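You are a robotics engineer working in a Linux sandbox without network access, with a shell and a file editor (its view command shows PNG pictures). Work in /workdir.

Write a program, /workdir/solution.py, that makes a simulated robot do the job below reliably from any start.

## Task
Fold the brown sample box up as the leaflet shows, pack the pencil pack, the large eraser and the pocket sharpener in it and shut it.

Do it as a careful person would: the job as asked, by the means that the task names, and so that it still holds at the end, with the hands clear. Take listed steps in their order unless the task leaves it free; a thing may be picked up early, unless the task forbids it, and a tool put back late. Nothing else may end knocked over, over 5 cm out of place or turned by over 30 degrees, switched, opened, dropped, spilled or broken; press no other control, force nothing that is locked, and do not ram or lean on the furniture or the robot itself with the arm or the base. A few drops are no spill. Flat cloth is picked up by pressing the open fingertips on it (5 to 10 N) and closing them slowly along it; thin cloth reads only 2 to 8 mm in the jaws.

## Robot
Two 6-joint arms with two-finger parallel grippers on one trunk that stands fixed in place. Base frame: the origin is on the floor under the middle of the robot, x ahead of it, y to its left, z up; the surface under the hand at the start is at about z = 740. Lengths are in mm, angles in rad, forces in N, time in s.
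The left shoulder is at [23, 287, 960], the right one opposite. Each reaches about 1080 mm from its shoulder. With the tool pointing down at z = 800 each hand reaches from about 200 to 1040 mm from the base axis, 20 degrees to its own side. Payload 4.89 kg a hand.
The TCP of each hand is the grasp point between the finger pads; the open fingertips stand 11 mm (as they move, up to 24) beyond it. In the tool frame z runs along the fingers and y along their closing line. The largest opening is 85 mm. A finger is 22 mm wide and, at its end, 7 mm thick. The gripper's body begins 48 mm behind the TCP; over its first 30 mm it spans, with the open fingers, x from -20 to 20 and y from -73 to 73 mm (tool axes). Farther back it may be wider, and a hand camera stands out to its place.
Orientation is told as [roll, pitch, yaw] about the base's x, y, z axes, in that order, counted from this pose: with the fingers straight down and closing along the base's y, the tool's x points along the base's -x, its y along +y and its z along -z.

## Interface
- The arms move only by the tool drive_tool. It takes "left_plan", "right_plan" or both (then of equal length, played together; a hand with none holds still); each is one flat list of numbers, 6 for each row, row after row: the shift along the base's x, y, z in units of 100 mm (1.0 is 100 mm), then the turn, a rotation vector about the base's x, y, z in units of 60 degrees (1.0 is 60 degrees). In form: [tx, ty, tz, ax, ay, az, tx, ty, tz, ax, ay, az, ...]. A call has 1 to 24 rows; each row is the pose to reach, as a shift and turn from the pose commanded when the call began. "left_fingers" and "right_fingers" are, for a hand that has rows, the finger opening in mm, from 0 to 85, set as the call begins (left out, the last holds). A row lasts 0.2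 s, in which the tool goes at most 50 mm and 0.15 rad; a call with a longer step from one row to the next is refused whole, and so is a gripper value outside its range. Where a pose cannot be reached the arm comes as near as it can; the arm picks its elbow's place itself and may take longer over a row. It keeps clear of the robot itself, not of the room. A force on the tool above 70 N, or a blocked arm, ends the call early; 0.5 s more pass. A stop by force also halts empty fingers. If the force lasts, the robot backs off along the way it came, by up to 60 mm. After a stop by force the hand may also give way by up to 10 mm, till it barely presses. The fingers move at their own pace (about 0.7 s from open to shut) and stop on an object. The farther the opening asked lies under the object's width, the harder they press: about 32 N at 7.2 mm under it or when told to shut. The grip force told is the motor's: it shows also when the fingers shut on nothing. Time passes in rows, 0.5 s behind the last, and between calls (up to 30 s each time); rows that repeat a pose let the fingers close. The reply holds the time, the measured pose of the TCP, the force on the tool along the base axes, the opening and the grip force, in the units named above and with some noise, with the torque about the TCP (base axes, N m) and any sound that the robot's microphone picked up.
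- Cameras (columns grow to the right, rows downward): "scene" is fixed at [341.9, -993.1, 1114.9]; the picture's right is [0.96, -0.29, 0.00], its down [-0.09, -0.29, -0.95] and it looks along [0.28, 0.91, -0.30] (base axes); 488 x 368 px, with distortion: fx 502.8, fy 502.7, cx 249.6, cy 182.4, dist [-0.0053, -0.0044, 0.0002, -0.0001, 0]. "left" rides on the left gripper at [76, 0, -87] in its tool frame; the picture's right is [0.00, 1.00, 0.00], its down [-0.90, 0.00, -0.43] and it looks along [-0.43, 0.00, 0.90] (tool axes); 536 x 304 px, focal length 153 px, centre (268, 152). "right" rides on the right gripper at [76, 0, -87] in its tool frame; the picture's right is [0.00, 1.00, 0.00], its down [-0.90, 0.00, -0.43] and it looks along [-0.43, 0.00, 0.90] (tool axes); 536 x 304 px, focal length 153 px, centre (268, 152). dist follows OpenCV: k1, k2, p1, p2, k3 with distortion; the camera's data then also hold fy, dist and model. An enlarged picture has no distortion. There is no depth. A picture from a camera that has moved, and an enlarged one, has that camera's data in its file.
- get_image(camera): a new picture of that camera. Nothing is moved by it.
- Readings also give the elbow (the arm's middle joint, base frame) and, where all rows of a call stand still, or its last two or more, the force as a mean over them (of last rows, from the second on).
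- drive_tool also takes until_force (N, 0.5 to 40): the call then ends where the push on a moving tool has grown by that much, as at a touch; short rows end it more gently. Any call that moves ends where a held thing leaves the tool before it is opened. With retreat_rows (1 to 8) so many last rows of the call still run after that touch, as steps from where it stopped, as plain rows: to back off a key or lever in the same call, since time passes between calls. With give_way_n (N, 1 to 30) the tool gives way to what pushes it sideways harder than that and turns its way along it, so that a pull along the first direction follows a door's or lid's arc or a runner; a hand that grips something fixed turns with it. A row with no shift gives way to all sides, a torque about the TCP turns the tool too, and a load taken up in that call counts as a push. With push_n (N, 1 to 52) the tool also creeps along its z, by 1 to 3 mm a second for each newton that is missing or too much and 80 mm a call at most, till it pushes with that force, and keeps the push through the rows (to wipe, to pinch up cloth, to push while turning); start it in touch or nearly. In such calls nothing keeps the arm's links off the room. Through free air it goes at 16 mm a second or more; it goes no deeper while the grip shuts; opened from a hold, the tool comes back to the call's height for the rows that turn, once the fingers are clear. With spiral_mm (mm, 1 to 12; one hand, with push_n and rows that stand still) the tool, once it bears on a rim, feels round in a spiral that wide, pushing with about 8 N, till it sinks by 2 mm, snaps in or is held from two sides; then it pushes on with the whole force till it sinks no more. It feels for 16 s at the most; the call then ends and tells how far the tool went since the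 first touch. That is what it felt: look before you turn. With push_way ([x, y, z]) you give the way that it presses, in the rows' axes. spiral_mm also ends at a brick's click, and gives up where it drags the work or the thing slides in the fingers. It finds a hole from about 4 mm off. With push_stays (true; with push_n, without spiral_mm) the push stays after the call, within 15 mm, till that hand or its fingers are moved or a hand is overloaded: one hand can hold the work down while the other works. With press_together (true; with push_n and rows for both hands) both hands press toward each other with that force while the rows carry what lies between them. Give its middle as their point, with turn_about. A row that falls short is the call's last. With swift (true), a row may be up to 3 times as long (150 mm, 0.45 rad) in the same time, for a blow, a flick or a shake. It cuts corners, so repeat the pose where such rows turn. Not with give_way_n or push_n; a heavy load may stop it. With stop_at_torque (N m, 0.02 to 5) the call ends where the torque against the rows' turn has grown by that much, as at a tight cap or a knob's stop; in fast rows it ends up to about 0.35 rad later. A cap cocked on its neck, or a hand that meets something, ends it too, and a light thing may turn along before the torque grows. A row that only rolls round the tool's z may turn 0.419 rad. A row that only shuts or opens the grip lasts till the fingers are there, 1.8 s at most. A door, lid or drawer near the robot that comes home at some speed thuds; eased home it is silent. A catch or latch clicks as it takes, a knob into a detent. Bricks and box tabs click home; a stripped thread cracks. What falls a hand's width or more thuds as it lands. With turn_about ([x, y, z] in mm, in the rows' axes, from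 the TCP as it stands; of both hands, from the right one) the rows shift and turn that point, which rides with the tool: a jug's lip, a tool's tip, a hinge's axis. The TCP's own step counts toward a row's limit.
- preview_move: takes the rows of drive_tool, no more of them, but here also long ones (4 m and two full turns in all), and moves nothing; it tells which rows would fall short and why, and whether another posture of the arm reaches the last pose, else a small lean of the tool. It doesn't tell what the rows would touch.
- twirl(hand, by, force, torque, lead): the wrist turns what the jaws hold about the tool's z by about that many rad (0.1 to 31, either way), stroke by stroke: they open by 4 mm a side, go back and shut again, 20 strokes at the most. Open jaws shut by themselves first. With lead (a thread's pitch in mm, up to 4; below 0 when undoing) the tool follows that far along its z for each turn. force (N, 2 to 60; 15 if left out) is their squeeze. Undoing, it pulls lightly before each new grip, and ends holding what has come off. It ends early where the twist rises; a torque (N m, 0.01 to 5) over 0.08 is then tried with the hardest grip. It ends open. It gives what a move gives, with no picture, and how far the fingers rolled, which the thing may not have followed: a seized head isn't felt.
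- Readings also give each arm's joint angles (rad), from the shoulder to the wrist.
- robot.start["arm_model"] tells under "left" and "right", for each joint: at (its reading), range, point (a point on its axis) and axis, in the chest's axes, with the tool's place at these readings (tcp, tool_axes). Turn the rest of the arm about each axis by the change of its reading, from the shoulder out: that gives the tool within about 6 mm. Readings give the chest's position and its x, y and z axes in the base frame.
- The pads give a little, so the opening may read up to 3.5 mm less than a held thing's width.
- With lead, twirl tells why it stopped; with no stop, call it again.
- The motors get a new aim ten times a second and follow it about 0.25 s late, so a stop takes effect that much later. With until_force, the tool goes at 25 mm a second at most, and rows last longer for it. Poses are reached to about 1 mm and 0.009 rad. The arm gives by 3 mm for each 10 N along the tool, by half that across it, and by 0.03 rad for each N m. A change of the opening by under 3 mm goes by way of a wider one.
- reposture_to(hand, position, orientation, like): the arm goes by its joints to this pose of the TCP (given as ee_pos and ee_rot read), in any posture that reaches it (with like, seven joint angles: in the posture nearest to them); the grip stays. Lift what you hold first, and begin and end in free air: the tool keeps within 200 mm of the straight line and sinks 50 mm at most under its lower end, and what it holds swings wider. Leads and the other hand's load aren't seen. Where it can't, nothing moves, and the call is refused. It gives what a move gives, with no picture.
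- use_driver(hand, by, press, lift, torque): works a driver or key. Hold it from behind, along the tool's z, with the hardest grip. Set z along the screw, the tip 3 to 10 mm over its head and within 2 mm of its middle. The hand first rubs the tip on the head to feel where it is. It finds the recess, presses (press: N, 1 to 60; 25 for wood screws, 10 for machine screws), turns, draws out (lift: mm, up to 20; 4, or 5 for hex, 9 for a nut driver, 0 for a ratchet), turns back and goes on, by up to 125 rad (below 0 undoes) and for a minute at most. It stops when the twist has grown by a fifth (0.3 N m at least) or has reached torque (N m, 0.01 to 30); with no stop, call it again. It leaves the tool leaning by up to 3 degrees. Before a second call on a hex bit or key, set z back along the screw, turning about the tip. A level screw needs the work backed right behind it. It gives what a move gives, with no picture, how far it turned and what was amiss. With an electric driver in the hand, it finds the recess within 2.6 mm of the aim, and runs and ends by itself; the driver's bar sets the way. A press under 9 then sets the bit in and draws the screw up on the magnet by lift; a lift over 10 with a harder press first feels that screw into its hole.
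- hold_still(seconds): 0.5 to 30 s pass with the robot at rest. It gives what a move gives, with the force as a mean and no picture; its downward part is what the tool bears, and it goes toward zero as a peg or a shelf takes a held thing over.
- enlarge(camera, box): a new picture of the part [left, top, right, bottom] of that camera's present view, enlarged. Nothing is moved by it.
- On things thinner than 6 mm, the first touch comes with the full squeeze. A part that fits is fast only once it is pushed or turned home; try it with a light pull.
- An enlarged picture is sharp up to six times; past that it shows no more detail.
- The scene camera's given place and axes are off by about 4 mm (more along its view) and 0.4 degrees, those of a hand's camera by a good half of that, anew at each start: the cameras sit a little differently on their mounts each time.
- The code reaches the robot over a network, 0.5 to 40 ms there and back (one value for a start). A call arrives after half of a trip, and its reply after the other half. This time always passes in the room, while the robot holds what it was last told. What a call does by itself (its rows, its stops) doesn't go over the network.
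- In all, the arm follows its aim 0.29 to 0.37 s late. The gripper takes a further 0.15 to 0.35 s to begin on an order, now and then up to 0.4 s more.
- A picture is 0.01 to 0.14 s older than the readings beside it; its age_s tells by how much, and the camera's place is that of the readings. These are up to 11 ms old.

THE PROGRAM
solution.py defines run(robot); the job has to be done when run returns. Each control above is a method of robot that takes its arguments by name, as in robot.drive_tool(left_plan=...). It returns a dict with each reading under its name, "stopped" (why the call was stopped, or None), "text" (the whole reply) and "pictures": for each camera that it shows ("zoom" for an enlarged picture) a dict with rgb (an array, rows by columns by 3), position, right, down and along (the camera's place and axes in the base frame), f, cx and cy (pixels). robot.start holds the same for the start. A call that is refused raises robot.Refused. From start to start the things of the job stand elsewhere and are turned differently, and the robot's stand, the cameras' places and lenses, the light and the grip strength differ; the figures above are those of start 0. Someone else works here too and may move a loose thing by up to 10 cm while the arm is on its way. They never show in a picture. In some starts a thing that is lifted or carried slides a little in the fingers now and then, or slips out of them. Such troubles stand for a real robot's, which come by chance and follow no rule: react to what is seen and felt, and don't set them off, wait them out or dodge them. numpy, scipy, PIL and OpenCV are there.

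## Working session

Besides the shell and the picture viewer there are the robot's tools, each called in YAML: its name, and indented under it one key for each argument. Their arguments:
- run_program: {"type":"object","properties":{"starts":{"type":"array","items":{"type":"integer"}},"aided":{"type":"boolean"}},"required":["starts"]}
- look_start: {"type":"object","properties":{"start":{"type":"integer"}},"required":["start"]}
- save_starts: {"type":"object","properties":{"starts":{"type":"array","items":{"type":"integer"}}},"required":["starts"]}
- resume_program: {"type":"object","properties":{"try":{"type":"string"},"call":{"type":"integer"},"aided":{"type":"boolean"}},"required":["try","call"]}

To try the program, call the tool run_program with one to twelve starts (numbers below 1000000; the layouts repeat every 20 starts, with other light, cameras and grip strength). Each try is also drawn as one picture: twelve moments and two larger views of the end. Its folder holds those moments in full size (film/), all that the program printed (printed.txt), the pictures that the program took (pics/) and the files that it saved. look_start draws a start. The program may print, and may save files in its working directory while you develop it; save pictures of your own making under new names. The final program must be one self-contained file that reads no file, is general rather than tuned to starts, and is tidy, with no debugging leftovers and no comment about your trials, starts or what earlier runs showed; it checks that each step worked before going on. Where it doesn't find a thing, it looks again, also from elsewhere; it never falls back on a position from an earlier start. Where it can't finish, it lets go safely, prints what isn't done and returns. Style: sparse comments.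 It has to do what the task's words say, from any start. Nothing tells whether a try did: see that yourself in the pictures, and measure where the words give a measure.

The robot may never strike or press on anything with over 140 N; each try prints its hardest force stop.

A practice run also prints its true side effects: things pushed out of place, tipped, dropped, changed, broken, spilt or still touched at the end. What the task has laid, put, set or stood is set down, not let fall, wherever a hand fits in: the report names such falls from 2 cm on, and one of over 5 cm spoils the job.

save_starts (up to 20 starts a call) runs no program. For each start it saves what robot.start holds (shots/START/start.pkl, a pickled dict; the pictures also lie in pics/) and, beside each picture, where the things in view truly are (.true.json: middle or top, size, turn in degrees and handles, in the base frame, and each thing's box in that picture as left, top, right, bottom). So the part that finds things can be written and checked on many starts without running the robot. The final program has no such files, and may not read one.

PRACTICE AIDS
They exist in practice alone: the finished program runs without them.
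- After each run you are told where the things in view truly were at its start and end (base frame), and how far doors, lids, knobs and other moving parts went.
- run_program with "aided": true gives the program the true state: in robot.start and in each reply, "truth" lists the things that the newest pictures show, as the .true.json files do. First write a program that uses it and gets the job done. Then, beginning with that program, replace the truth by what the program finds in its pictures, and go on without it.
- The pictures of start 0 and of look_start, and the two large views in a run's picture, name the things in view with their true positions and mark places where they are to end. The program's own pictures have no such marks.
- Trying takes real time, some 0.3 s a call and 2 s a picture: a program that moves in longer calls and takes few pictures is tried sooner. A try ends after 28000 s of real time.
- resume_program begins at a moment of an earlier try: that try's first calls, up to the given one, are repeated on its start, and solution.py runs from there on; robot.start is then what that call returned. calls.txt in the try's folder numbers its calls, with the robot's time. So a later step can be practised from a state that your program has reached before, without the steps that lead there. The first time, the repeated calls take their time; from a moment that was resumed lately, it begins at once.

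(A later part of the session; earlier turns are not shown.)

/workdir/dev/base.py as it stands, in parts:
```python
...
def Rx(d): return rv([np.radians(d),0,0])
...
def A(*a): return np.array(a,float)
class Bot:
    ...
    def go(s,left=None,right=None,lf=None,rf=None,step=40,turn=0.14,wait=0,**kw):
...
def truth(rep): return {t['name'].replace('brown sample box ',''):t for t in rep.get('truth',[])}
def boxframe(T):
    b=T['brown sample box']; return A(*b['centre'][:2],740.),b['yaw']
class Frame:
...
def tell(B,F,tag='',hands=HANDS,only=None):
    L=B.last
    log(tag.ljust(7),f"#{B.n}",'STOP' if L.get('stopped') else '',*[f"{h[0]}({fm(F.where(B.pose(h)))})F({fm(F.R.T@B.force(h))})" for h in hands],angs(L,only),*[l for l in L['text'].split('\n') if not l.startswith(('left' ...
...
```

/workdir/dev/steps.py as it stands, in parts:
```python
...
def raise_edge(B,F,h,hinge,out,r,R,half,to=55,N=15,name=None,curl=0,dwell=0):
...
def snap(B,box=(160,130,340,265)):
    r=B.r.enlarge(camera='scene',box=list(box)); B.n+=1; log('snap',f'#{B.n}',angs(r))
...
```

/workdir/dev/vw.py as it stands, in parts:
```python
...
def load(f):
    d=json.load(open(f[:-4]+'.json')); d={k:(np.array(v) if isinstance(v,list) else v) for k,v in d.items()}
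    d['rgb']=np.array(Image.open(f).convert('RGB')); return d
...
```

```bash
cd /workdir && dev/L | sed 's/lbe=.. //;s/rbe=.. //'; python3 dev/vw.py last 'pics/*zoom' 3 1 -2:
```

```text
table   #2  r(-0.6,-192.2,0.0)F(0.7,0.4,0.3) B585,-106,741/-2/0 fw=0 lfe=92 ls=76 rfe=88 rs=63
edge    #7  r(-0.5,-186.6,0.2)F(-0.1,-11.0,-0.3) B585,-105,741/-2/0 fw=0 lfe=92 ls=76 rfe=88 rs=63
arc     #8  r(0.2,-169.9,45.4)F(-0.4,-9.5,4.2) B585,-105,741/-2/0 fw=11 iw=14 lfe=92 ls=76 rfe=88 rs=63 wt=20
rel     #9  r(0.1,-193.8,3.1)F(-0.0,0.2,0.1) B585,-105,741/-2/0 fw=-0 iw=-1 lfe=92 ls=76 rfe=88 rs=63 wt=5
up10    #10  r(-0.1,-186.3,3.5)F(0.6,-5.0,-0.3) B585,-105,741/-2/0 fw=-0 iw=-1 lfe=92 ls=76 rfe=88 rs=63 wt=5
up20    #11  r(-0.1,-183.1,17.8)F(-1.0,-9.5,1.9) B585,-105,741/-2/0 fw=2 iw=5 lfe=92 ls=76 rfe=88 rs=63 wt=12
up30    #12  r(0.0,-176.5,33.4)F(-0.9,-10.0,2.0) B585,-105,741/-2/0 fw=5 iw=11 lfe=92 ls=76 rfe=88 rs=63 wt=19
up40    #13  r(-0.1,-162.4,47.9)F(-0.1,0.5,-0.1) B585,-105,741/-2/0 fw=-0 iw=-2 lfe=92 ls=76 rfe=88 rs=63 wt=6
up50    #14  r(-0.2,-150.8,59.5)F(-0.2,-0.8,-0.9) B585,-105,741/-2/0 fw=-0 iw=-2 lfe=92 ls=76 rfe=88 rs=63 wt=6
up60    #15  r(-0.4,-137.9,68.8)F(-0.3,0.8,-0.6) B585,-105,741/-2/0 fw=-0 iw=-2 lfe=92 ls=76 rfe=88 rs=63 wt=6
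up70    #16  r(-0.5,-122.7,74.9)F(0.5,-0.5,0.2) B585,-105,741/-2/0 fw=-0 iw=-2 lfe=92 ls=76 rfe=88 rs=63 wt=6
up      #17  r(0.1,-90.6,78.9)F(-0.2,0.4,0.4) B585,-105,741/-2/0 fw=-0 iw=-2 lfe=92 ls=76 rfe=88 rs=63 wt=6
open    #19  r(0.4,-113.9,79.3)F(-0.2,-0.1,-0.3) B585,-105,741/-2/0 fw=-0 iw=-2 lfe=92 ls=76 rfe=88 rs=63 wt=6
roll    #20  r(0.5,-96.6,79.3)F(-0.8,0.8,-0.3) B585,-105,741/-2/0 fw=-0 iw=-2 lfe=92 ls=76 rfe=88 rs=63 wt=6
roll    #21  r(-0.1,-85.2,74.5)F(0.0,0.0,-0.1) B585,-105,741/-2/0 fw=-0 iw=-2 lfe=92 ls=76 rfe=88 rs=63 wt=6
roll    #22  r(-0.6,-74.2,64.9)F(0.7,0.0,0.3) B585,-105,741/-2/0 fw=-0 iw=-2 lfe=92 ls=76 rfe=88 rs=63 wt=6
roll    #23  r(-0.3,-66.2,52.8)F(0.3,0.1,0.6) B585,-105,741/-2/0 fw=-0 iw=-2 lfe=91 ls=76 rfe=88 rs=63 wt=6
snap #24 B585,-105,741/-2/0 iw=-2 lfe=91 ls=76 rfe=88 rs=63 wt=6
down    #25  r(0.1,-65.9,41.4)F(0.4,0.5,0.4) B585,-105,741/-2/0 fw=-0 iw=-2 lfe=91 ls=76 rfe=88 rs=63 wt=6
down    #26  r(0.5,-66.9,31.4)F(-0.6,0.1,0.7) B585,-105,741/-2/0 fw=-0 iw=-2 lfe=91 ls=76 rfe=88 rs=63 wt=6
down    #27  r(0.7,-65.7,18.9)F(-0.2,-0.2,0.3) B585,-105,741/-2/0 fw=-0 iw=-2 lfe=91 ls=76 rfe=88 rs=63 wt=6
w26.1   #28  r(0.7,-69.4,19.9)F(0.0,-0.5,-0.2) B585,-105,741/-2/0 fw=-0 iw=-2 lfe=91 ls=76 rfe=88 rs=63 wt=6
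w17.8   #29  r(0.3,-74.5,19.9)F(-0.2,-1.1,-0.4) B585,-105,741/-2/0 fw=-0 iw=-2 lfe=91 ls=76 rfe=88 rs=63 wt=6
w11.8   #30  r(0.7,-77.6,19.3)F(-1.0,0.3,-0.2) B585,-105,741/-2/0 fw=-0 iw=-2 lfe=91 ls=76 rfe=88 rs=63 wt=6
w3.9    #31  r(0.4,-78.3,19.7)F(-0.0,0.1,-0.4) B585,-105,741/-2/0 fw=-0 iw=-2 lfe=91 ls=76 rfe=88 rs=63 wt=6
open    #32  r(0.1,-78.2,19.9)F(-0.1,-0.1,0.4) B585,-105,741/-2/0 fw=-0 iw=-1 lfe=91 ls=76 rfe=88 rs=63 wt=6
snap #35 B585,-105,741/-2/0 iw=-1 lfe=91 ls=76 rfe=88 rs=63 wt=6
/workdir/runs/016_start5 2
```

```bash
cd /workdir && ls && cat dev/base.py && cat dev/steps.py
```

```text
dev
pics
runs
shots
solution.py
start0
view
import numpy as np, cv2, json, pickle
from scipy.spatial.transform import Rotation as Rot
R0=np.diag([-1.,1.,-1.])
HANDS=('left','right')
def rv(v): return Rot.from_rotvec(np.asarray(v,float)).as_matrix()
def Rx(d): return rv([np.radians(d),0,0])
def Ry(d): return rv([0,np.radians(d),0])
def Rz(d): return rv([0,0,np.radians(d)])
def logR(R): return Rot.from_matrix(R).as_rotvec()
def A(*a): return np.array(a,float)
class Bot:
    def __init__(s,robot):
        s.r=robot; s.last=robot.start; s.cmd={}; s.grip={}
        s.n=0
        for h in HANDS:
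            s.cmd[h]=s.pose(h); s.grip[h]=s.last[h+'_grip_width']
    def pose(s,h):
        return np.array(s.last[h+'_ee_pos'],float), Rot.from_euler('xyz',s.last[h+'_ee_rot']).as_matrix()@R0
    def force(s,h): return np.array(s.last[h+'_force'],float)
    def rows(s,h,way,step,turn):
        p,R=s.cmd[h]; out=[]
        for q,Q in way:
            w=logR(Q@R.T)
            n=max(1,int(np.ceil(max(np.linalg.norm(q-p)/step,np.linalg.norm(w)/turn)-1e-9)))
            out+=[(p+(q-p)*k/n, rv(w*k/n)@R) for k in range(1,n+1)]
            p,R=q,Q
        return out
    def go(s,left=None,right=None,lf=None,rf=None,step=40,turn=0.14,wait=0,**kw):
        P={}
        for h,way,f in (('left',left,lf),('right',right,rf)):
            if way is None and f is not None: way=[s.cmd[h]]
            if way is None: continue
            if isinstance(way,tuple): way=[way]
            P[h]=s.rows(h,way,step,turn)
        n=max(len(v) for v in P.values())+wait
        for h in P: P[h]+=[P[h][-1]]*(n-len(P[h]))
        for i in range(0,n,24):
            a=dict(kw)
            for h,f in (('left',lf),('right',rf)):
                if h not in P: continue
                p,R=s.cmd[h]
                a[h+'_plan']=[float(x) for q,Q in P[h][i:i+24] for x in (*((q-p)/100),*(logR(Q@R.T)/(np.pi/3)))]
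                if f is not None and i==0: a[h+'_fingers']=float(f); s.grip[h]=f
            s.last=s.r.drive_tool(**a); s.n+=1
            for h in P:
                seg=[s.cmd[h]]+P[h][i:i+24]; q,Q=seg[-1]; m=s.pose(h)[0]-0.15*s.force(h)
                if s.last['stopped']:
                    best=1e9
                    for (a0,_),(a1,Q1) in zip(seg,seg[1:]):
                        d=a1-a0; t=np.clip((m-a0)@d/max(d@d,1e-9),0,1); e=np.linalg.norm(a0+t*d-m)
                        if e<best: best,q,Q=e,a0+t*d,Q1
                elif 'push_n' in kw:
                    u=np.array(kw['push_way']); q=q+u*((m-q)@u)
                elif np.linalg.norm(s.force(h))<1.5 and s.pose(h)[0][2]>775: q=q+0.3*(s.pose(h)[0]-q)
                s.cmd[h]=(q,Q)
            if s.last['stopped']: break
        return s.last
    def say(s,tag=''):
        L=s.last
        print(tag,'t',L.get('time'),'stop',L.get('stopped'),*[f"{h[0]}: p{L[h+'_ee_pos']} e{np.round(np.array(L[h+'_ee_pos'])-s.cmd[h][0],1).tolist()} F{L[h+'_force']} w{L[h+'_grip_width']}" for h in HANDS])
def truth(rep): return {t['name'].replace('brown sample box ',''):t for t in rep.get('truth',[])}
def boxframe(T):
    b=T['brown sample box']; return A(*b['centre'][:2],740.),b['yaw']
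class Frame:
    def __init__(s,c,yaw): s.c=np.array(c,float); s.R=Rz(yaw); s.yaw=yaw
    def tip(s,p,R=np.eye(3),off=(0,0,24)):
        Q=s.R@R@R0; return s.c+s.R@np.array(p,float)-Q@np.array(off,float), Q
    def where(s,pose,off=(0,0,24)):
        return s.R.T@(pose[0]+pose[1]@np.array(off,float)-s.c)
LOG=open('log.txt','w')
def log(*a): print(*a,file=LOG,flush=True)
def short(n): return ''.join(w[0] for w in n.split()) if n!='lid' else n
def angs(rep,only=None):
    T=truth(rep); b=T.get('brown sample box')
    return (f"B{b['centre'][0]:.0f},{b['centre'][1]:.0f},{b['centre'][2]:.0f}/{b['yaw']:.0f}/{b['tilt']} " if b else '')+' '.join(f"{short(n)}={t['now']:.0f}" for n,t in sorted(T.items()) if 'now' in t and (abs(t['now'])>0.6 or (only and short(n) in only)))
def fm(v,d=1): return ','.join(f'{x:.{d}f}' for x in v)
def tell(B,F,tag='',hands=HANDS,only=None):
    L=B.last
    log(tag.ljust(7),f"#{B.n}",'STOP' if L.get('stopped') else '',*[f"{h[0]}({fm(F.where(B.pose(h)))})F({fm(F.R.T@B.force(h))})" for h in hands],angs(L,only),*[l for l in L['text'].split('\n') if not l.startswith(('left','right','time','chest','stopped'))])
def now(B,n): return [t['now'] for k,t in truth(B.last).items() if short(k)==n]
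UP=A(0,0,1)
def cs(d): return np.cos(np.radians(d)),np.sin(np.radians(d))
def press(B,h,u,N,k=5.5,most=2.5,tries=9,level=False):
    for i in range(tries):
        f=B.force(h); has=-f@u
        if i and abs(has-N)<0.15*N+0.5: return True
        p,Q=B.cmd[h]
        side=(f+has*u)*0.15 if level and has>4 else 0
        B.go(**{h:(p+u*np.clip((N-has)/k,-most,most)+side,Q)},wait=1)
    return False
def hold(B,F,h,p,R,n=30):
    p=A(*p,0)
    B.go(**{h:[F.tip(p+70*UP,R),F.tip(p+8*UP,R)]},**{h[0]+'f':0})
    press(B,h,-UP,n,k=3.3,most=6,level=True); tell(B,F,'hold',[h])
def unhold(B,F,h,z=70):
    p,R=B.cmd[h]; B.go(**{h:[(p+12*UP,R),(p+z*UP,R)]})
def raise_edge(B,F,h,hinge,out,r,R,half,to=55,N=15,name=None,curl=0,dwell=0):
    at=lambda x,z: F.tip(A(*hinge,0)+out*(x+half)+z*UP,R)
    B.go(**{h:[at(r+5,70),at(r+5,5),at(r+5,2),at(r+5,-1)]},**{h[0]+'f':0},wait=1)
    for i in range(3):
        z=F.where(B.pose(h))[2]
        if -0.6<z<0.35: break
        p,Q=B.cmd[h]; B.go(**{h:(p-UP*(z+0.3 if z>0 else z),Q)},wait=1)
    tell(B,F,'table',[h],[name])
    p,Q=B.cmd[h]; u=-F.R@out; B.go(**{h:(p+u*6,Q)},step=2,wait=1)
    press(B,h,u,N,k=4.5); tell(B,F,'edge',[h],[name])
    p,Q=B.cmd[h]; pre=N*0.13
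    rr=lambda t: r-pre-curl*(t/to)**2
    B.go(**{h:[(p+F.R@(out*(rr(t)*cs(t)[0]-rr(0))+UP*rr(t)*cs(t)[1]),Q) for t in np.linspace(0,to,10)[1:]]},wait=dwell); tell(B,F,'arc',[h],[name])
    if np.linalg.norm(B.force(h))<2: raise RuntimeError('slipped')
    return at
def overfold(B,F,h,at,r,to,rho,dwell,name=None,start=55):
    c,s=cs(start)
    way=[at(r+6,r*s),at(r+6,4)]+[at(r*cs(t)[0]+1.4*cs(t)[1],max(4,r*cs(t)[1]-14)) for t in range(10,56,9)]
    z=r*cs(55)[1]-14
    way+=[at(12,z),at(1.4,rho*0.9)]+[at(rho*cs(t)[0]+1.4*cs(t)[1],1.4+rho*cs(t)[1]-1.4*cs(t)[0]) for t in np.linspace(105,to,4)]
    B.go(**{h:way},step=15); tell(B,F,'over',[h],[name])
    B.last=B.r.hold_still(seconds=dwell); B.n+=1
    B.go(**{h:[at(0,rho+5),at(22,rho+5),at(22,75)]},step=20); tell(B,F,'free',[h],[name])
def side(B,F,sx):
    name='rs' if sx>0 else 'ls'
    at=raise_edge(B,F,'right',(114*sx,-15),A(sx,0,0),47.3,np.eye(3),11,name=name)
    overfold(B,F,'right',at,47.3,139,34,5,name)
def ear(B,F,h,sx,sy,to=160,rho=38,z=18,dwell=4,R=np.eye(3)):
    name=('r' if sx>0 else 'l')+('b' if sy>0 else 'f')+'e'
    def at(t,zz=z,x0=116):
        c,s=cs(t); e=A(-sx*s,sy*c,0); m=A(sx*c,sy*s,0)
        return F.tip(A(x0*sx,78.3*sy,zz)+rho*e+m*(1.4+11*abs(c)+7.5*abs(s)),R)
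    B.go(**{h:[at(0,75,130),at(0,z,130)]+[at(t) for t in np.linspace(0,to,12)]},**{h[0]+'f':0},step=25); tell(B,F,'ear',[h],[name])
    B.last=B.r.hold_still(seconds=dwell); B.n+=1
    B.go(**{h:[at(t) for t in np.linspace(to,75,5)]+[at(75,75)]},step=25); tell(B,F,'free',[h],[name])
def snap(B,box=(160,130,340,265)):
    r=B.r.enlarge(camera='scene',box=list(box)); B.n+=1; log('snap',f'#{B.n}',angs(r))
def tipz(w): return np.sqrt(57.5**2-(w/2-5.5)**2)-33
def front(B,F):
    h='right'; R=np.eye(3); r=99.4
    at=raise_edge(B,F,h,(0,-81.6),A(0,-1,0),r,R,7,to=28,N=13,name='fw',curl=4,dwell=12)
    B.go(right=[at(r+5,r*cs(28)[1]),at(r+5,2)],step=20); tell(B,F,'rel',[h],['fw'])
    for t in (10,20,30,40,50,60,70):
        B.go(right=at((r-2)*cs(t)[0],max(2,r*cs(t)[1]-18)),step=6); tell(B,F,f'up{t}',[h],['fw'])
    B.go(right=at(1.4,78),step=15); tell(B,F,'up',[h],['fw'])
    w=36
    fin=lambda y,z,w=w: F.tip((0,y,z),R,(0,w/2+7.5,tipz(w)))
    B.go(right=at(22,80)); B.go(right=fin(-88,80),rf=w,wait=3); tell(B,F,'open',[h],['fw'])
    for y,z in ((-72,80),(-60,76),(-48,66),(-41,53)):
        B.go(right=fin(y,z),step=8); tell(B,F,'roll',[h],['fw'])
    snap(B)
    for z in (42,32,20):
        B.go(right=fin(-41,z),step=6); tell(B,F,'down',[h],['fw'])
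    for w2 in (26,18,12,4):
        B.go(right=F.tip((0,-83.3+max(w2,9.7)/2,20)),rf=w2,wait=3); tell(B,F,f"w{B.last['right_grip_width']}",[h],['fw'])
    B.go(right=F.tip((0,-78,20)),rf=30,wait=3); tell(B,F,'open',[h],['fw'])
    B.go(right=F.tip((0,-78,100))); B.go(right=F.tip((0,-200,120))); snap(B)
```

```bash
cd /workdir && ls dev runs && cat dev/e6.py dev/e7.py dev/vw.py dev/L; ls runs/016_start5 runs/016_start5/film
```

```text
dev:
L
base.py
e1.py
e2.py
e3.py
e4.py
e5.py
e6.py
e7.py
e8.py
steps.py
summ.py
vw.py

runs:
002_start5
003_start5
004_start5
005_start5
006_start5
007_start5
008_start5
009_start5
010_start5
011_start5
012_start5
013_start5
014_start5
015_start5
016_start5
def run(robot):
    B=Bot(robot); T=truth(robot.start); c,yaw=boxframe(T); F=Frame(c,yaw)
    hold(B,F,'left',(15,30),Rx(-30)); snap(B)
    side(B,F,1)
    B.go(right=[F.tip((140,-130,90)),F.tip((-177,-130,90))])
    side(B,F,-1); snap(B)
    ear(B,F,'right',-1,-1)
    ear(B,F,'right',1,-1)
    B.go(right=F.tip((0,-200,120)))
    snap(B)
def run(robot):
    B=Bot(robot); T=truth(robot.start); c,yaw=boxframe(T); F=Frame(c,yaw)
    front(B,F)
import json, glob, numpy as np, cv2, sys, os
from PIL import Image
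def load(f):
    d=json.load(open(f[:-4]+'.json')); d={k:(np.array(v) if isinstance(v,list) else v) for k,v in d.items()}
    d['rgb']=np.array(Image.open(f).convert('RGB')); return d
def proj(c,P):
    d=P-c['position']; z=d@c['along']; x=d@c['right']/z; y=d@c['down']/z
    if 'dist' in c:
        k1,k2,p1,p2,k3=c['dist']; r=x*x+y*y; g=1+k1*r+k2*r*r+k3*r**3
        x,y=x*g+2*p1*x*y+p2*(r+2*x*x), y*g+p1*(r+2*y*y)+2*p2*x*y
    return np.stack([c['cx']+c['f']*x, c['cy']+c.get('fy',c['f'])*y],-1), z
def sheet(files,out,cols=3,scale=1.0,gamma=0.75,label=True):
    ims=[]
    for f in files:
        a=np.array(Image.open(f).convert('RGB')); a=(255*(a/255.)**gamma).astype(np.uint8)
        if scale!=1: a=cv2.resize(a,None,fx=scale,fy=scale,interpolation=cv2.INTER_AREA if scale<1 else cv2.INTER_CUBIC)
        if label: cv2.putText(a,os.path.basename(f)[:-4],(3,14),cv2.FONT_HERSHEY_SIMPLEX,0.45,(255,255,0),1)
        ims.append(a)
    w=max(a.shape[1] for a in ims); h=max(a.shape[0] for a in ims)
    W=np.zeros((h*((len(ims)+cols-1)//cols),w*min(cols,len(ims)),3),np.uint8)
    for j,a in enumerate(ims): W[(j//cols)*h:(j//cols)*h+a.shape[0],(j%cols)*w:(j%cols)*w+a.shape[1]]=a
    Image.fromarray(W).save(out)
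if __name__=='__main__':
    run=sorted(glob.glob('/workdir/runs/*'))[-1] if sys.argv[1]=='last' else glob.glob(f'/workdir/runs/{sys.argv[1]}*')[0]
    pat=sys.argv[2]; cols=int(sys.argv[3]); sc=float(sys.argv[4])
    fs=sorted(sum([glob.glob(f'{run}/{p}.png') for p in pat.split(',')],[]))
    if len(sys.argv)>5: fs=eval('fs['+sys.argv[5]+']')
    print(run,len(fs)); sheet(fs,'/workdir/view/v.png',cols,sc)
#!/bin/bash
d=$(ls -d /workdir/runs/* | tail -1); f=$(find $d -name log.txt); cat $f | cut -c1-${1:-200}
runs/016_start5:
calls.txt
film
film.png
log.txt
pics
printed.txt
solution.py

runs/016_start5/film:
00_101s.png
01_108s.png
02_108s.png
03_114s.png
04_121s.png
05_128s.png
06_128s.png
07_135s.png
08_143s.png
09_152s.png
10_152s.png
11_152s.png
```

View /workdir/runs/016_start5/film.png

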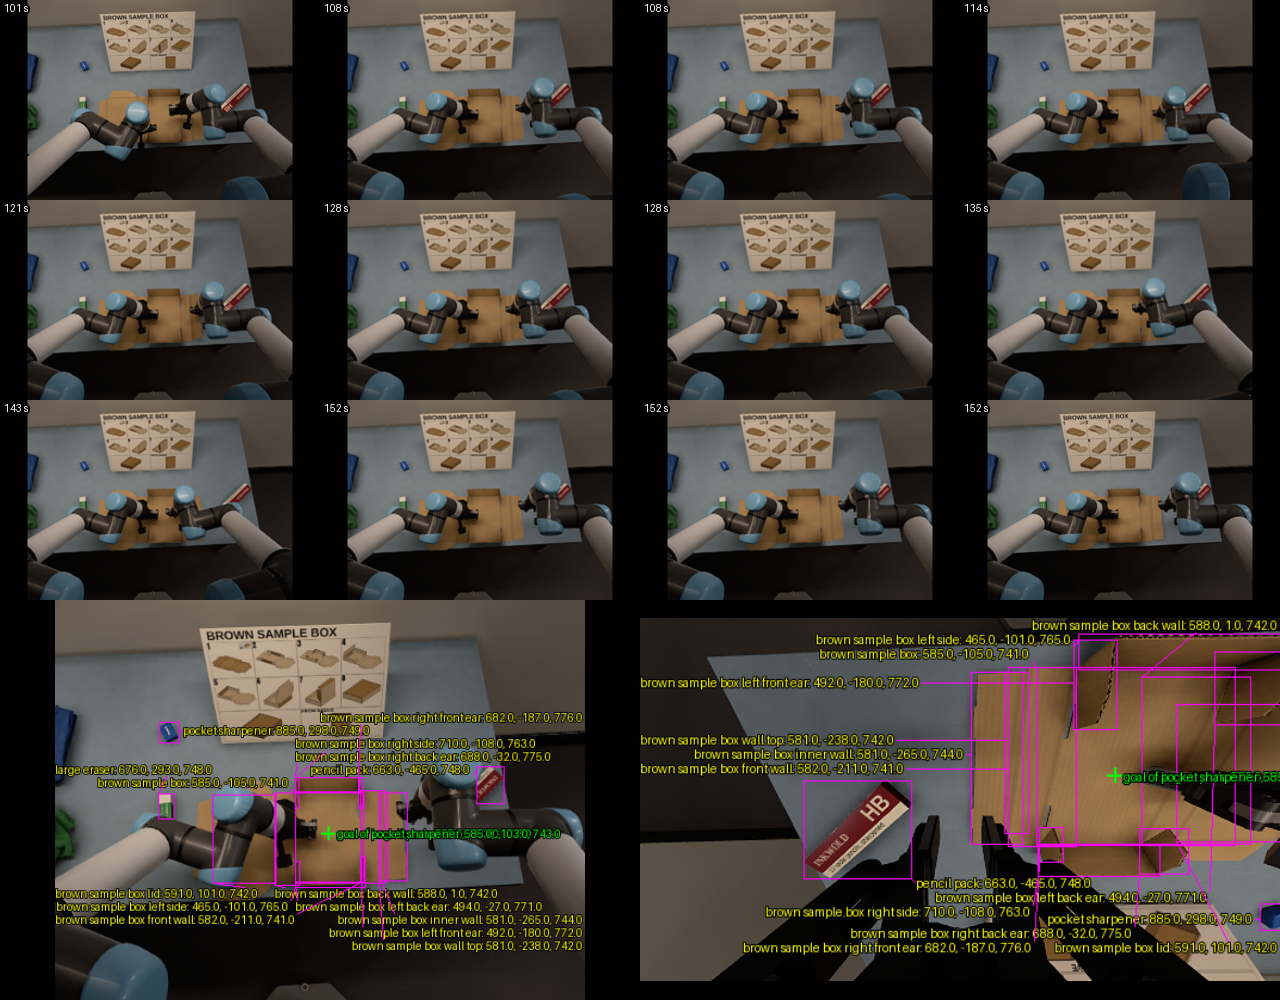

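```bash
cd /workdir && cat dev/e8.py; dev/L; cat runs/016_start5/printed.txt | head -60; ls view pics | head -50
```

```text
def run(robot):
    B=Bot(robot); T=truth(robot.start); c,yaw=boxframe(T); F=Frame(c,yaw); h='right'
    for R,half,N in ((np.eye(3),7.5,12),(Rz(90),11,12)):
        at=lambda x,z: F.tip(A(0,-81.6-x-half,z),R); r=99.4
        B.go(right=[at(r+5,30),at(r+5,3)],rf=0)
        press(B,h,-UP,3,k=3.3,most=2); u=F.R@A(0,1,0)
        p,Q=B.cmd[h]; B.go(**{h:(p+u*7,Q)},step=2,wait=1)
        press(B,h,u,N,k=3.5,most=3); p,Q=B.cmd[h]; pre=1.5
        for t in (0,2,4,6,9,12,15,19,24):
            B.go(right=(p+u*(r-pre)*(1-cs(t)[0])+UP*(r-pre)*cs(t)[1],Q),step=2.5); log(t,fm(F.where(B.pose(h))),fm(B.force(h)),now(B,'fw'),now(B,'wt'),now(B,'iw'))
            if B.force(h)[1]>-2: break
        B.go(right=at(r+8,40))
table   #2  r(-0.6,-192.2,0.0)F(0.7,0.4,0.3) B585,-106,741/-2/0 fw=0 lbe=96 lfe=92 ls=76 rbe=95 rfe=88 rs=63
edge    #7  r(-0.5,-186.6,0.2)F(-0.1,-11.0,-0.3) B585,-105,741/-2/0 fw=0 lbe=96 lfe=92 ls=76 rbe=95 rfe=88 rs=63
arc     #8  r(0.2,-169.9,45.4)F(-0.4,-9.5,4.2) B585,-105,741/-2/0 fw=11 iw=14 lbe=96 lfe=92 ls=76 rbe=95 rfe=88 rs=63 wt=20
rel     #9  r(0.1,-193.8,3.1)F(-0.0,0.2,0.1) B585,-105,741/-2/0 fw=-0 iw=-1 lbe=96 lfe=92 ls=76 rbe=95 rfe=88 rs=63 wt=5
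up10    #10  r(-0.1,-186.3,3.5)F(0.6,-5.0,-0.3) B585,-105,741/-2/0 fw=-0 iw=-1 lbe=96 lfe=92 ls=76 rbe=95 rfe=88 rs=63 wt=5
up20    #11  r(-0.1,-183.1,17.8)F(-1.0,-9.5,1.9) B585,-105,741/-2/0 fw=2 iw=5 lbe=96 lfe=92 ls=76 rbe=95 rfe=88 rs=63 wt=12
up30    #12  r(0.0,-176.5,33.4)F(-0.9,-10.0,2.0) B585,-105,741/-2/0 fw=5 iw=11 lbe=96 lfe=92 ls=76 rbe=95 rfe=88 rs=63 wt=19
up40    #13  r(-0.1,-162.4,47.9)F(-0.1,0.5,-0.1) B585,-105,741/-2/0 fw=-0 iw=-2 lbe=96 lfe=92 ls=76 rbe=95 rfe=88 rs=63 wt=6
up50    #14  r(-0.2,-150.8,59.5)F(-0.2,-0.8,-0.9) B585,-105,741/-2/0 fw=-0 iw=-2 lbe=96 lfe=92 ls=76 rbe=95 rfe=88 rs=63 wt=6
up60    #15  r(-0.4,-137.9,68.8)F(-0.3,0.8,-0.6) B585,-105,741/-2/0 fw=-0 iw=-2 lbe=96 lfe=92 ls=76 rbe=95 rfe=88 rs=63 wt=6
up70    #16  r(-0.5,-122.7,74.9)F(0.5,-0.5,0.2) B585,-105,741/-2/0 fw=-0 iw=-2 lbe=96 lfe=92 ls=76 rbe=95 rfe=88 rs=63 wt=6
up      #17  r(0.1,-90.6,78.9)F(-0.2,0.4,0.4) B585,-105,741/-2/0 fw=-0 iw=-2 lbe=96 lfe=92 ls=76 rbe=95 rfe=88 rs=63 wt=6
open    #19  r(0.4,-113.9,79.3)F(-0.2,-0.1,-0.3) B585,-105,741/-2/0 fw=-0 iw=-2 lbe=96 lfe=92 ls=76 rbe=95 rfe=88 rs=63 wt=6
roll    #20  r(0.5,-96.6,79.3)F(-0.8,0.8,-0.3) B585,-105,741/-2/0 fw=-0 iw=-2 lbe=96 lfe=92 ls=76 rbe=95 rfe=88 rs=63 wt=6
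roll    #21  r(-0.1,-85.2,74.5)F(0.0,0.0,-0.1) B585,-105,741/-2/0 fw=-0 iw=-2 lbe=96 lfe=92 ls=76 rbe=95 rfe=88 rs=63 wt=6
roll    #22  r(-0.6,-74.2,64.9)F(0.7,0.0,0.3) B585,-105,741/-2/0 fw=-0 iw=-2 lbe=96 lfe=92 ls=76 rbe=95 rfe=88 rs=63 wt=6
roll    #23  r(-0.3,-66.2,52.8)F(0.3,0.1,0.6) B585,-105,741/-2/0 fw=-0 iw=-2 lbe=96 lfe=91 ls=76 rbe=95 rfe=88 rs=63 wt=6
snap #24 B585,-105,741/-2/0 iw=-2 lbe=96 lfe=91 ls=76 rbe=95 rfe=88 rs=63 wt=6
down    #25  r(0.1,-65.9,41.4)F(0.4,0.5,0.4) B585,-105,741/-2/0 fw=-0 iw=-2 lbe=96 lfe=91 ls=76 rbe=95 rfe=88 rs=63 wt=6
down    #26  r(0.5,-66.9,31.4)F(-0.6,0.1,0.7) B585,-105,741/-2/0 fw=-0 iw=-2 lbe=96 lfe=91 ls=76 rbe=95 rfe=88 rs=63 wt=6
down    #27  r(0.7,-65.7,18.9)F(-0.2,-0.2,0.3) B585,-105,741/-2/0 fw=-0 iw=-2 lbe=96 lfe=91 ls=76 rbe=95 rfe=88 rs=63 wt=6
w26.1   #28  r(0.7,-69.4,19.9)F(0.0,-0.5,-0.2) B585,-105,741/-2/0 fw=-0 iw=-2 lbe=96 lfe=91 ls=76 rbe=95 rfe=88 rs=63 wt=6
w17.8   #29  r(0.3,-74.5,19.9)F(-0.2,-1.1,-0.4) B585,-105,741/-2/0 fw=-0 iw=-2 lbe=96 lfe=91 ls=76 rbe=95 rfe=88 rs=63 wt=6
w11.8   #30  r(0.7,-77.6,19.3)F(-1.0,0.3,-0.2) B585,-105,741/-2/0 fw=-0 iw=-2 lbe=96 lfe=91 ls=76 rbe=95 rfe=88 rs=63 wt=6
w3.9    #31  r(0.4,-78.3,19.7)F(-0.0,0.1,-0.4) B585,-105,741/-2/0 fw=-0 iw=-2 lbe=96 lfe=91 ls=76 rbe=95 rfe=88 rs=63 wt=6
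open    #32  r(0.1,-78.2,19.9)F(-0.1,-0.1,0.4) B585,-105,741/-2/0 fw=-0 iw=-1 lbe=96 lfe=91 ls=76 rbe=95 rfe=88 rs=63 wt=6
snap #35 B585,-105,741/-2/0 iw=-1 lbe=96 lfe=91 ls=76 rbe=95 rfe=88 rs=63 wt=6
pics:

view:
leaf.png
scenes0.png
scenes1.png
top.png
v.png
```

View /workdir/view/leaf.png

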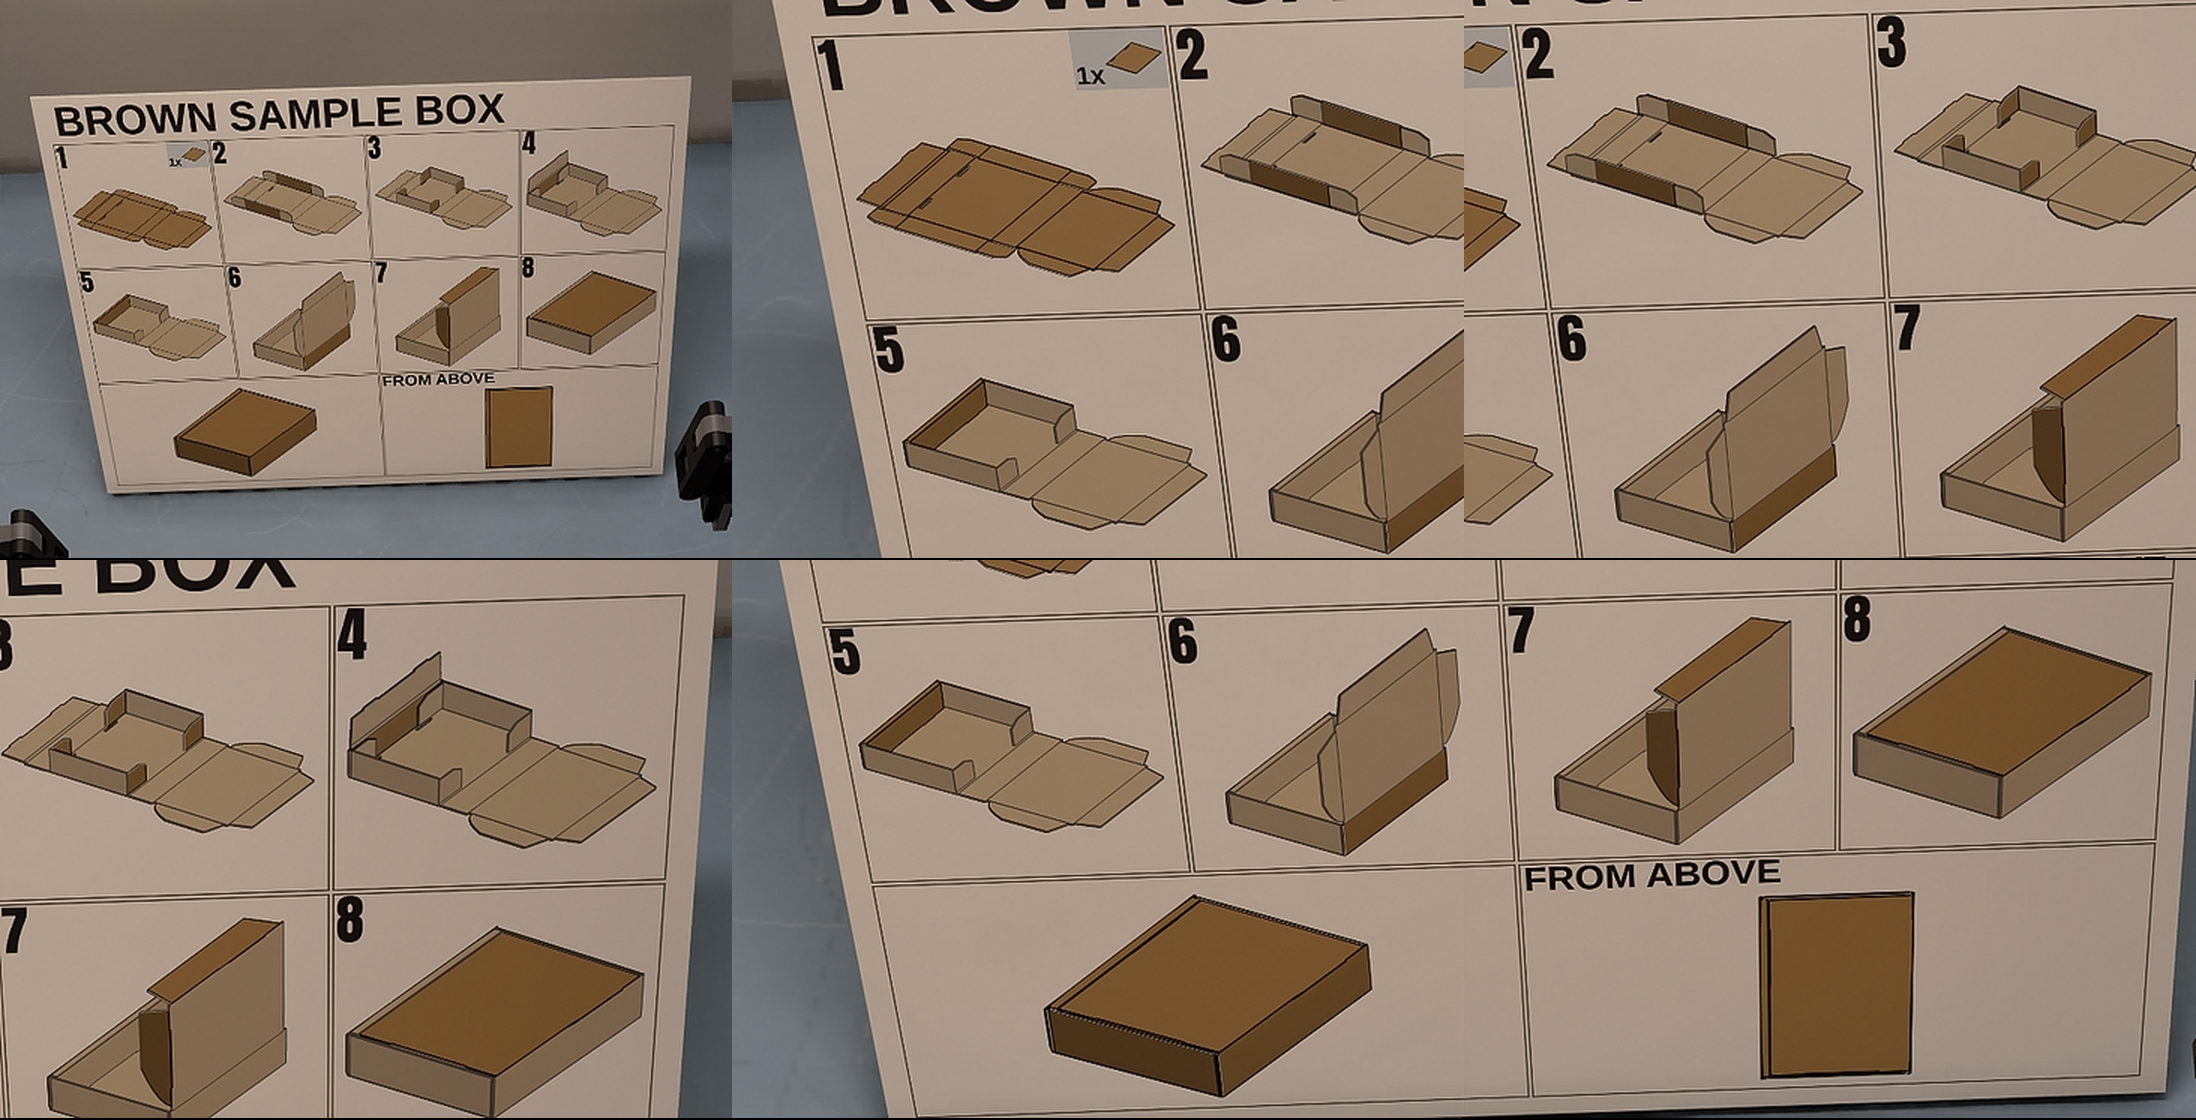

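```bash
cd /workdir && python3 -c "
import json
d=json.load(open('shots/5/pics/000_scene.true.json'))
for t in (d if isinstance(d,list) else d.get('things',d)): print(t)
" | cut -c1-420; ls shots/5 shots/5/pics
```

```text
{'name': 'brown sample box', 'centre': [582.0, -106.0, 741.0], 'size': [228.0, 163.0, 3.0], 'yaw': -2.0, 'tilt': 0, 'foot_top_z': [740.0, 743.0], 'box': [221, 177, 285, 263]}
{'name': 'pencil pack', 'centre': [663.0, -465.0, 748.0], 'size': [195.0, 47.0, 17.0], 'yaw': 130.0, 'tilt': 0, 'foot_top_z': [740.0, 757.0], 'box': [351, 163, 413, 212]}
{'name': 'brown sample box inside', 'top': [582.0, -104.0, 743.0], 'size': [201.0, 126.0], 'yaw': -2.0}
{'name': 'large eraser', 'centre': [676.0, 293.0, 748.0], 'size': [68.0, 31.0, 17.0], 'yaw': -175.0, 'tilt': 0, 'foot_top_z': [740.0, 757.0], 'box': [96, 178, 109, 205]}
{'name': 'pocket sharpener', 'centre': [885.0, 298.0, 749.0], 'size': [48.0, 32.0, 18.0], 'yaw': 27.0, 'tilt': 0, 'foot_top_z': [740.0, 758.0], 'box': [103, 112, 114, 129]}
{'name': 'brown sample box lid flap', 'centre': [592.0, 196.0, 741.0], 'handles': [[592.0, 209.0, 741.0]], 'moves': 'turns', 'axis': [1.0, -0.03, 0.0], 'pivot': [591.0, 177.0, 741.0], 'now': 0.0, 'shut_open': [90.0, 0.0], 'box': [127, 183, 147, 260]}
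{'name': 'brown sample box lid', 'centre': [588.0, 100.0, 741.0], 'moves': 'turns', 'axis': [1.0, -0.03, 0.0], 'pivot': [586.0, 24.0, 741.0], 'now': 0.0, 'shut_open': [90.0, 0.0], 'box': [142, 180, 203, 263]}
{'name': 'brown sample box right lid wing', 'centre': [716.0, 99.0, 741.0], 'handles': [[730.0, 110.0, 741.0]], 'moves': 'turns', 'axis': [-0.03, -1.0, 0.0], 'pivot': [698.0, 97.0, 741.0], 'now': 0.0, 'shut_open': [90.0, 0.0], 'box': [150, 167, 202, 181]}
{'name': 'brown sample box back wall', 'centre': [585.0, 0.0, 741.0], 'moves': 'turns', 'axis': [1.0, -0.03, 0.0], 'pivot': [584.0, -24.0, 741.0], 'now': -0.0, 'shut_open': [90.0, 0.0], 'box': [202, 178, 221, 263]}
{'name': 'brown sample box left lid wing', 'centre': [461.0, 108.0, 741.0], 'handles': [[448.0, 119.0, 741.0]], 'moves': 'turns', 'axis': [0.03, 1.0, 0.0], 'pivot': [479.0, 104.0, 741.0], 'now': 0.0, 'shut_open': [90.0, 0.0], 'box': [145, 261, 200, 278]}
{'name': 'brown sample box inner wall', 'centre': [576.0, -266.0, 741.0], 'handles': [[576.0, -281.0, 741.0]], 'moves': 'turns', 'axis': [-1.0, 0.03, 0.0], 'pivot': [577.0, -242.0, 741.0], 'now': -0.0, 'shut_open': [90.0, 0.0], 'box': [301, 177, 324, 259]}
{'name': 'brown sample box right back ear', 'centre': [723.0, -5.0, 741.0], 'handles': [[719.0, 15.0, 741.0]], 'moves': 'turns', 'axis': [1.0, -0.03, 0.0], 'pivot': [723.0, -32.0, 741.0], 'now': 0.0, 'shut_open': [90.0, 0.0], 'box': [202, 163, 222, 177]}
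{'name': 'brown sample box right front ear', 'centre': [716.0, -218.0, 741.0], 'handles': [[711.0, -240.0, 741.0]], 'moves': 'turns', 'axis': [-1.0, 0.03, 0.0], 'pivot': [718.0, -188.0, 741.0], 'now': -0.0, 'shut_open': [90.0, 0.0], 'box': [279, 161, 302, 177]}
{'name': 'brown sample box wall top', 'centre': [577.0, -239.0, 741.0], 'moves': 'turns', 'axis': [-1.0, 0.03, 0.0], 'pivot': [577.0, -235.0, 741.0], 'now': -0.0, 'shut_open': [90.0, 0.0], 'box': [298, 177, 307, 259]}
{'name': 'brown sample box front wall', 'centre': [578.0, -211.0, 741.0], 'moves': 'turns', 'axis': [-1.0, 0.03, 0.0], 'pivot': [579.0, -187.0, 741.0], 'now': -0.0, 'shut_open': [90.0, 0.0], 'box': [281, 177, 304, 262]}
{'name': 'brown sample box right side', 'centre': [720.0, -110.0, 741.0], 'moves': 'turns', 'axis': [-0.03, -1.0, 0.0], 'pivot': [696.0, -110.0, 741.0], 'now': 0.0, 'shut_open': [90.0, 0.0], 'box': [222, 161, 280, 178]}
shots/5:
pics
start.pkl

shots/5/pics:
000_left.json
000_left.png
000_left.true.json
000_right.json
000_right.png
000_right.true.json
000_scene.json
000_scene.png
000_scene.true.json
```

```bash
cd /workdir && cat > dev/e9.py <<'EOF'
def run(robot):
    B=Bot(robot); T=truth(robot.start); c,yaw=boxframe(T); F=Frame(c,yaw); h='right'
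    at=raise_edge(B,F,h,(0,-129.6),A(0,-1,0),51.4,np.eye(3),7,to=50,N=15,name='fw',curl=0.5,dwell=10)
    B.go(right=[at(58,40),at(62,30)],step=20); tell(B,F,'rel',[h],['fw'])
    R=Rx(30)
    tip=lambda y,z: F.tip((0,y,z),R,(0,7,24))
    B.go(right=[tip(-192,20),tip(-188,9)]); tell(B,F,'low',[h],['fw'])
    for y,z in ((-175,9),(-165,12),(-152,17),(-140,22),(-127,26),(-115,30),(-100,34),(-90,36),(-84,38)):
        B.go(right=tip(y,z),step=6); tell(B,F,f'{y}',[h],['fw'])
    snap(B)
    B.r.get_image(camera='left')
EOF
cat dev/base.py dev/steps.py dev/e9.py > solution.py
```

```text
(no output)
```

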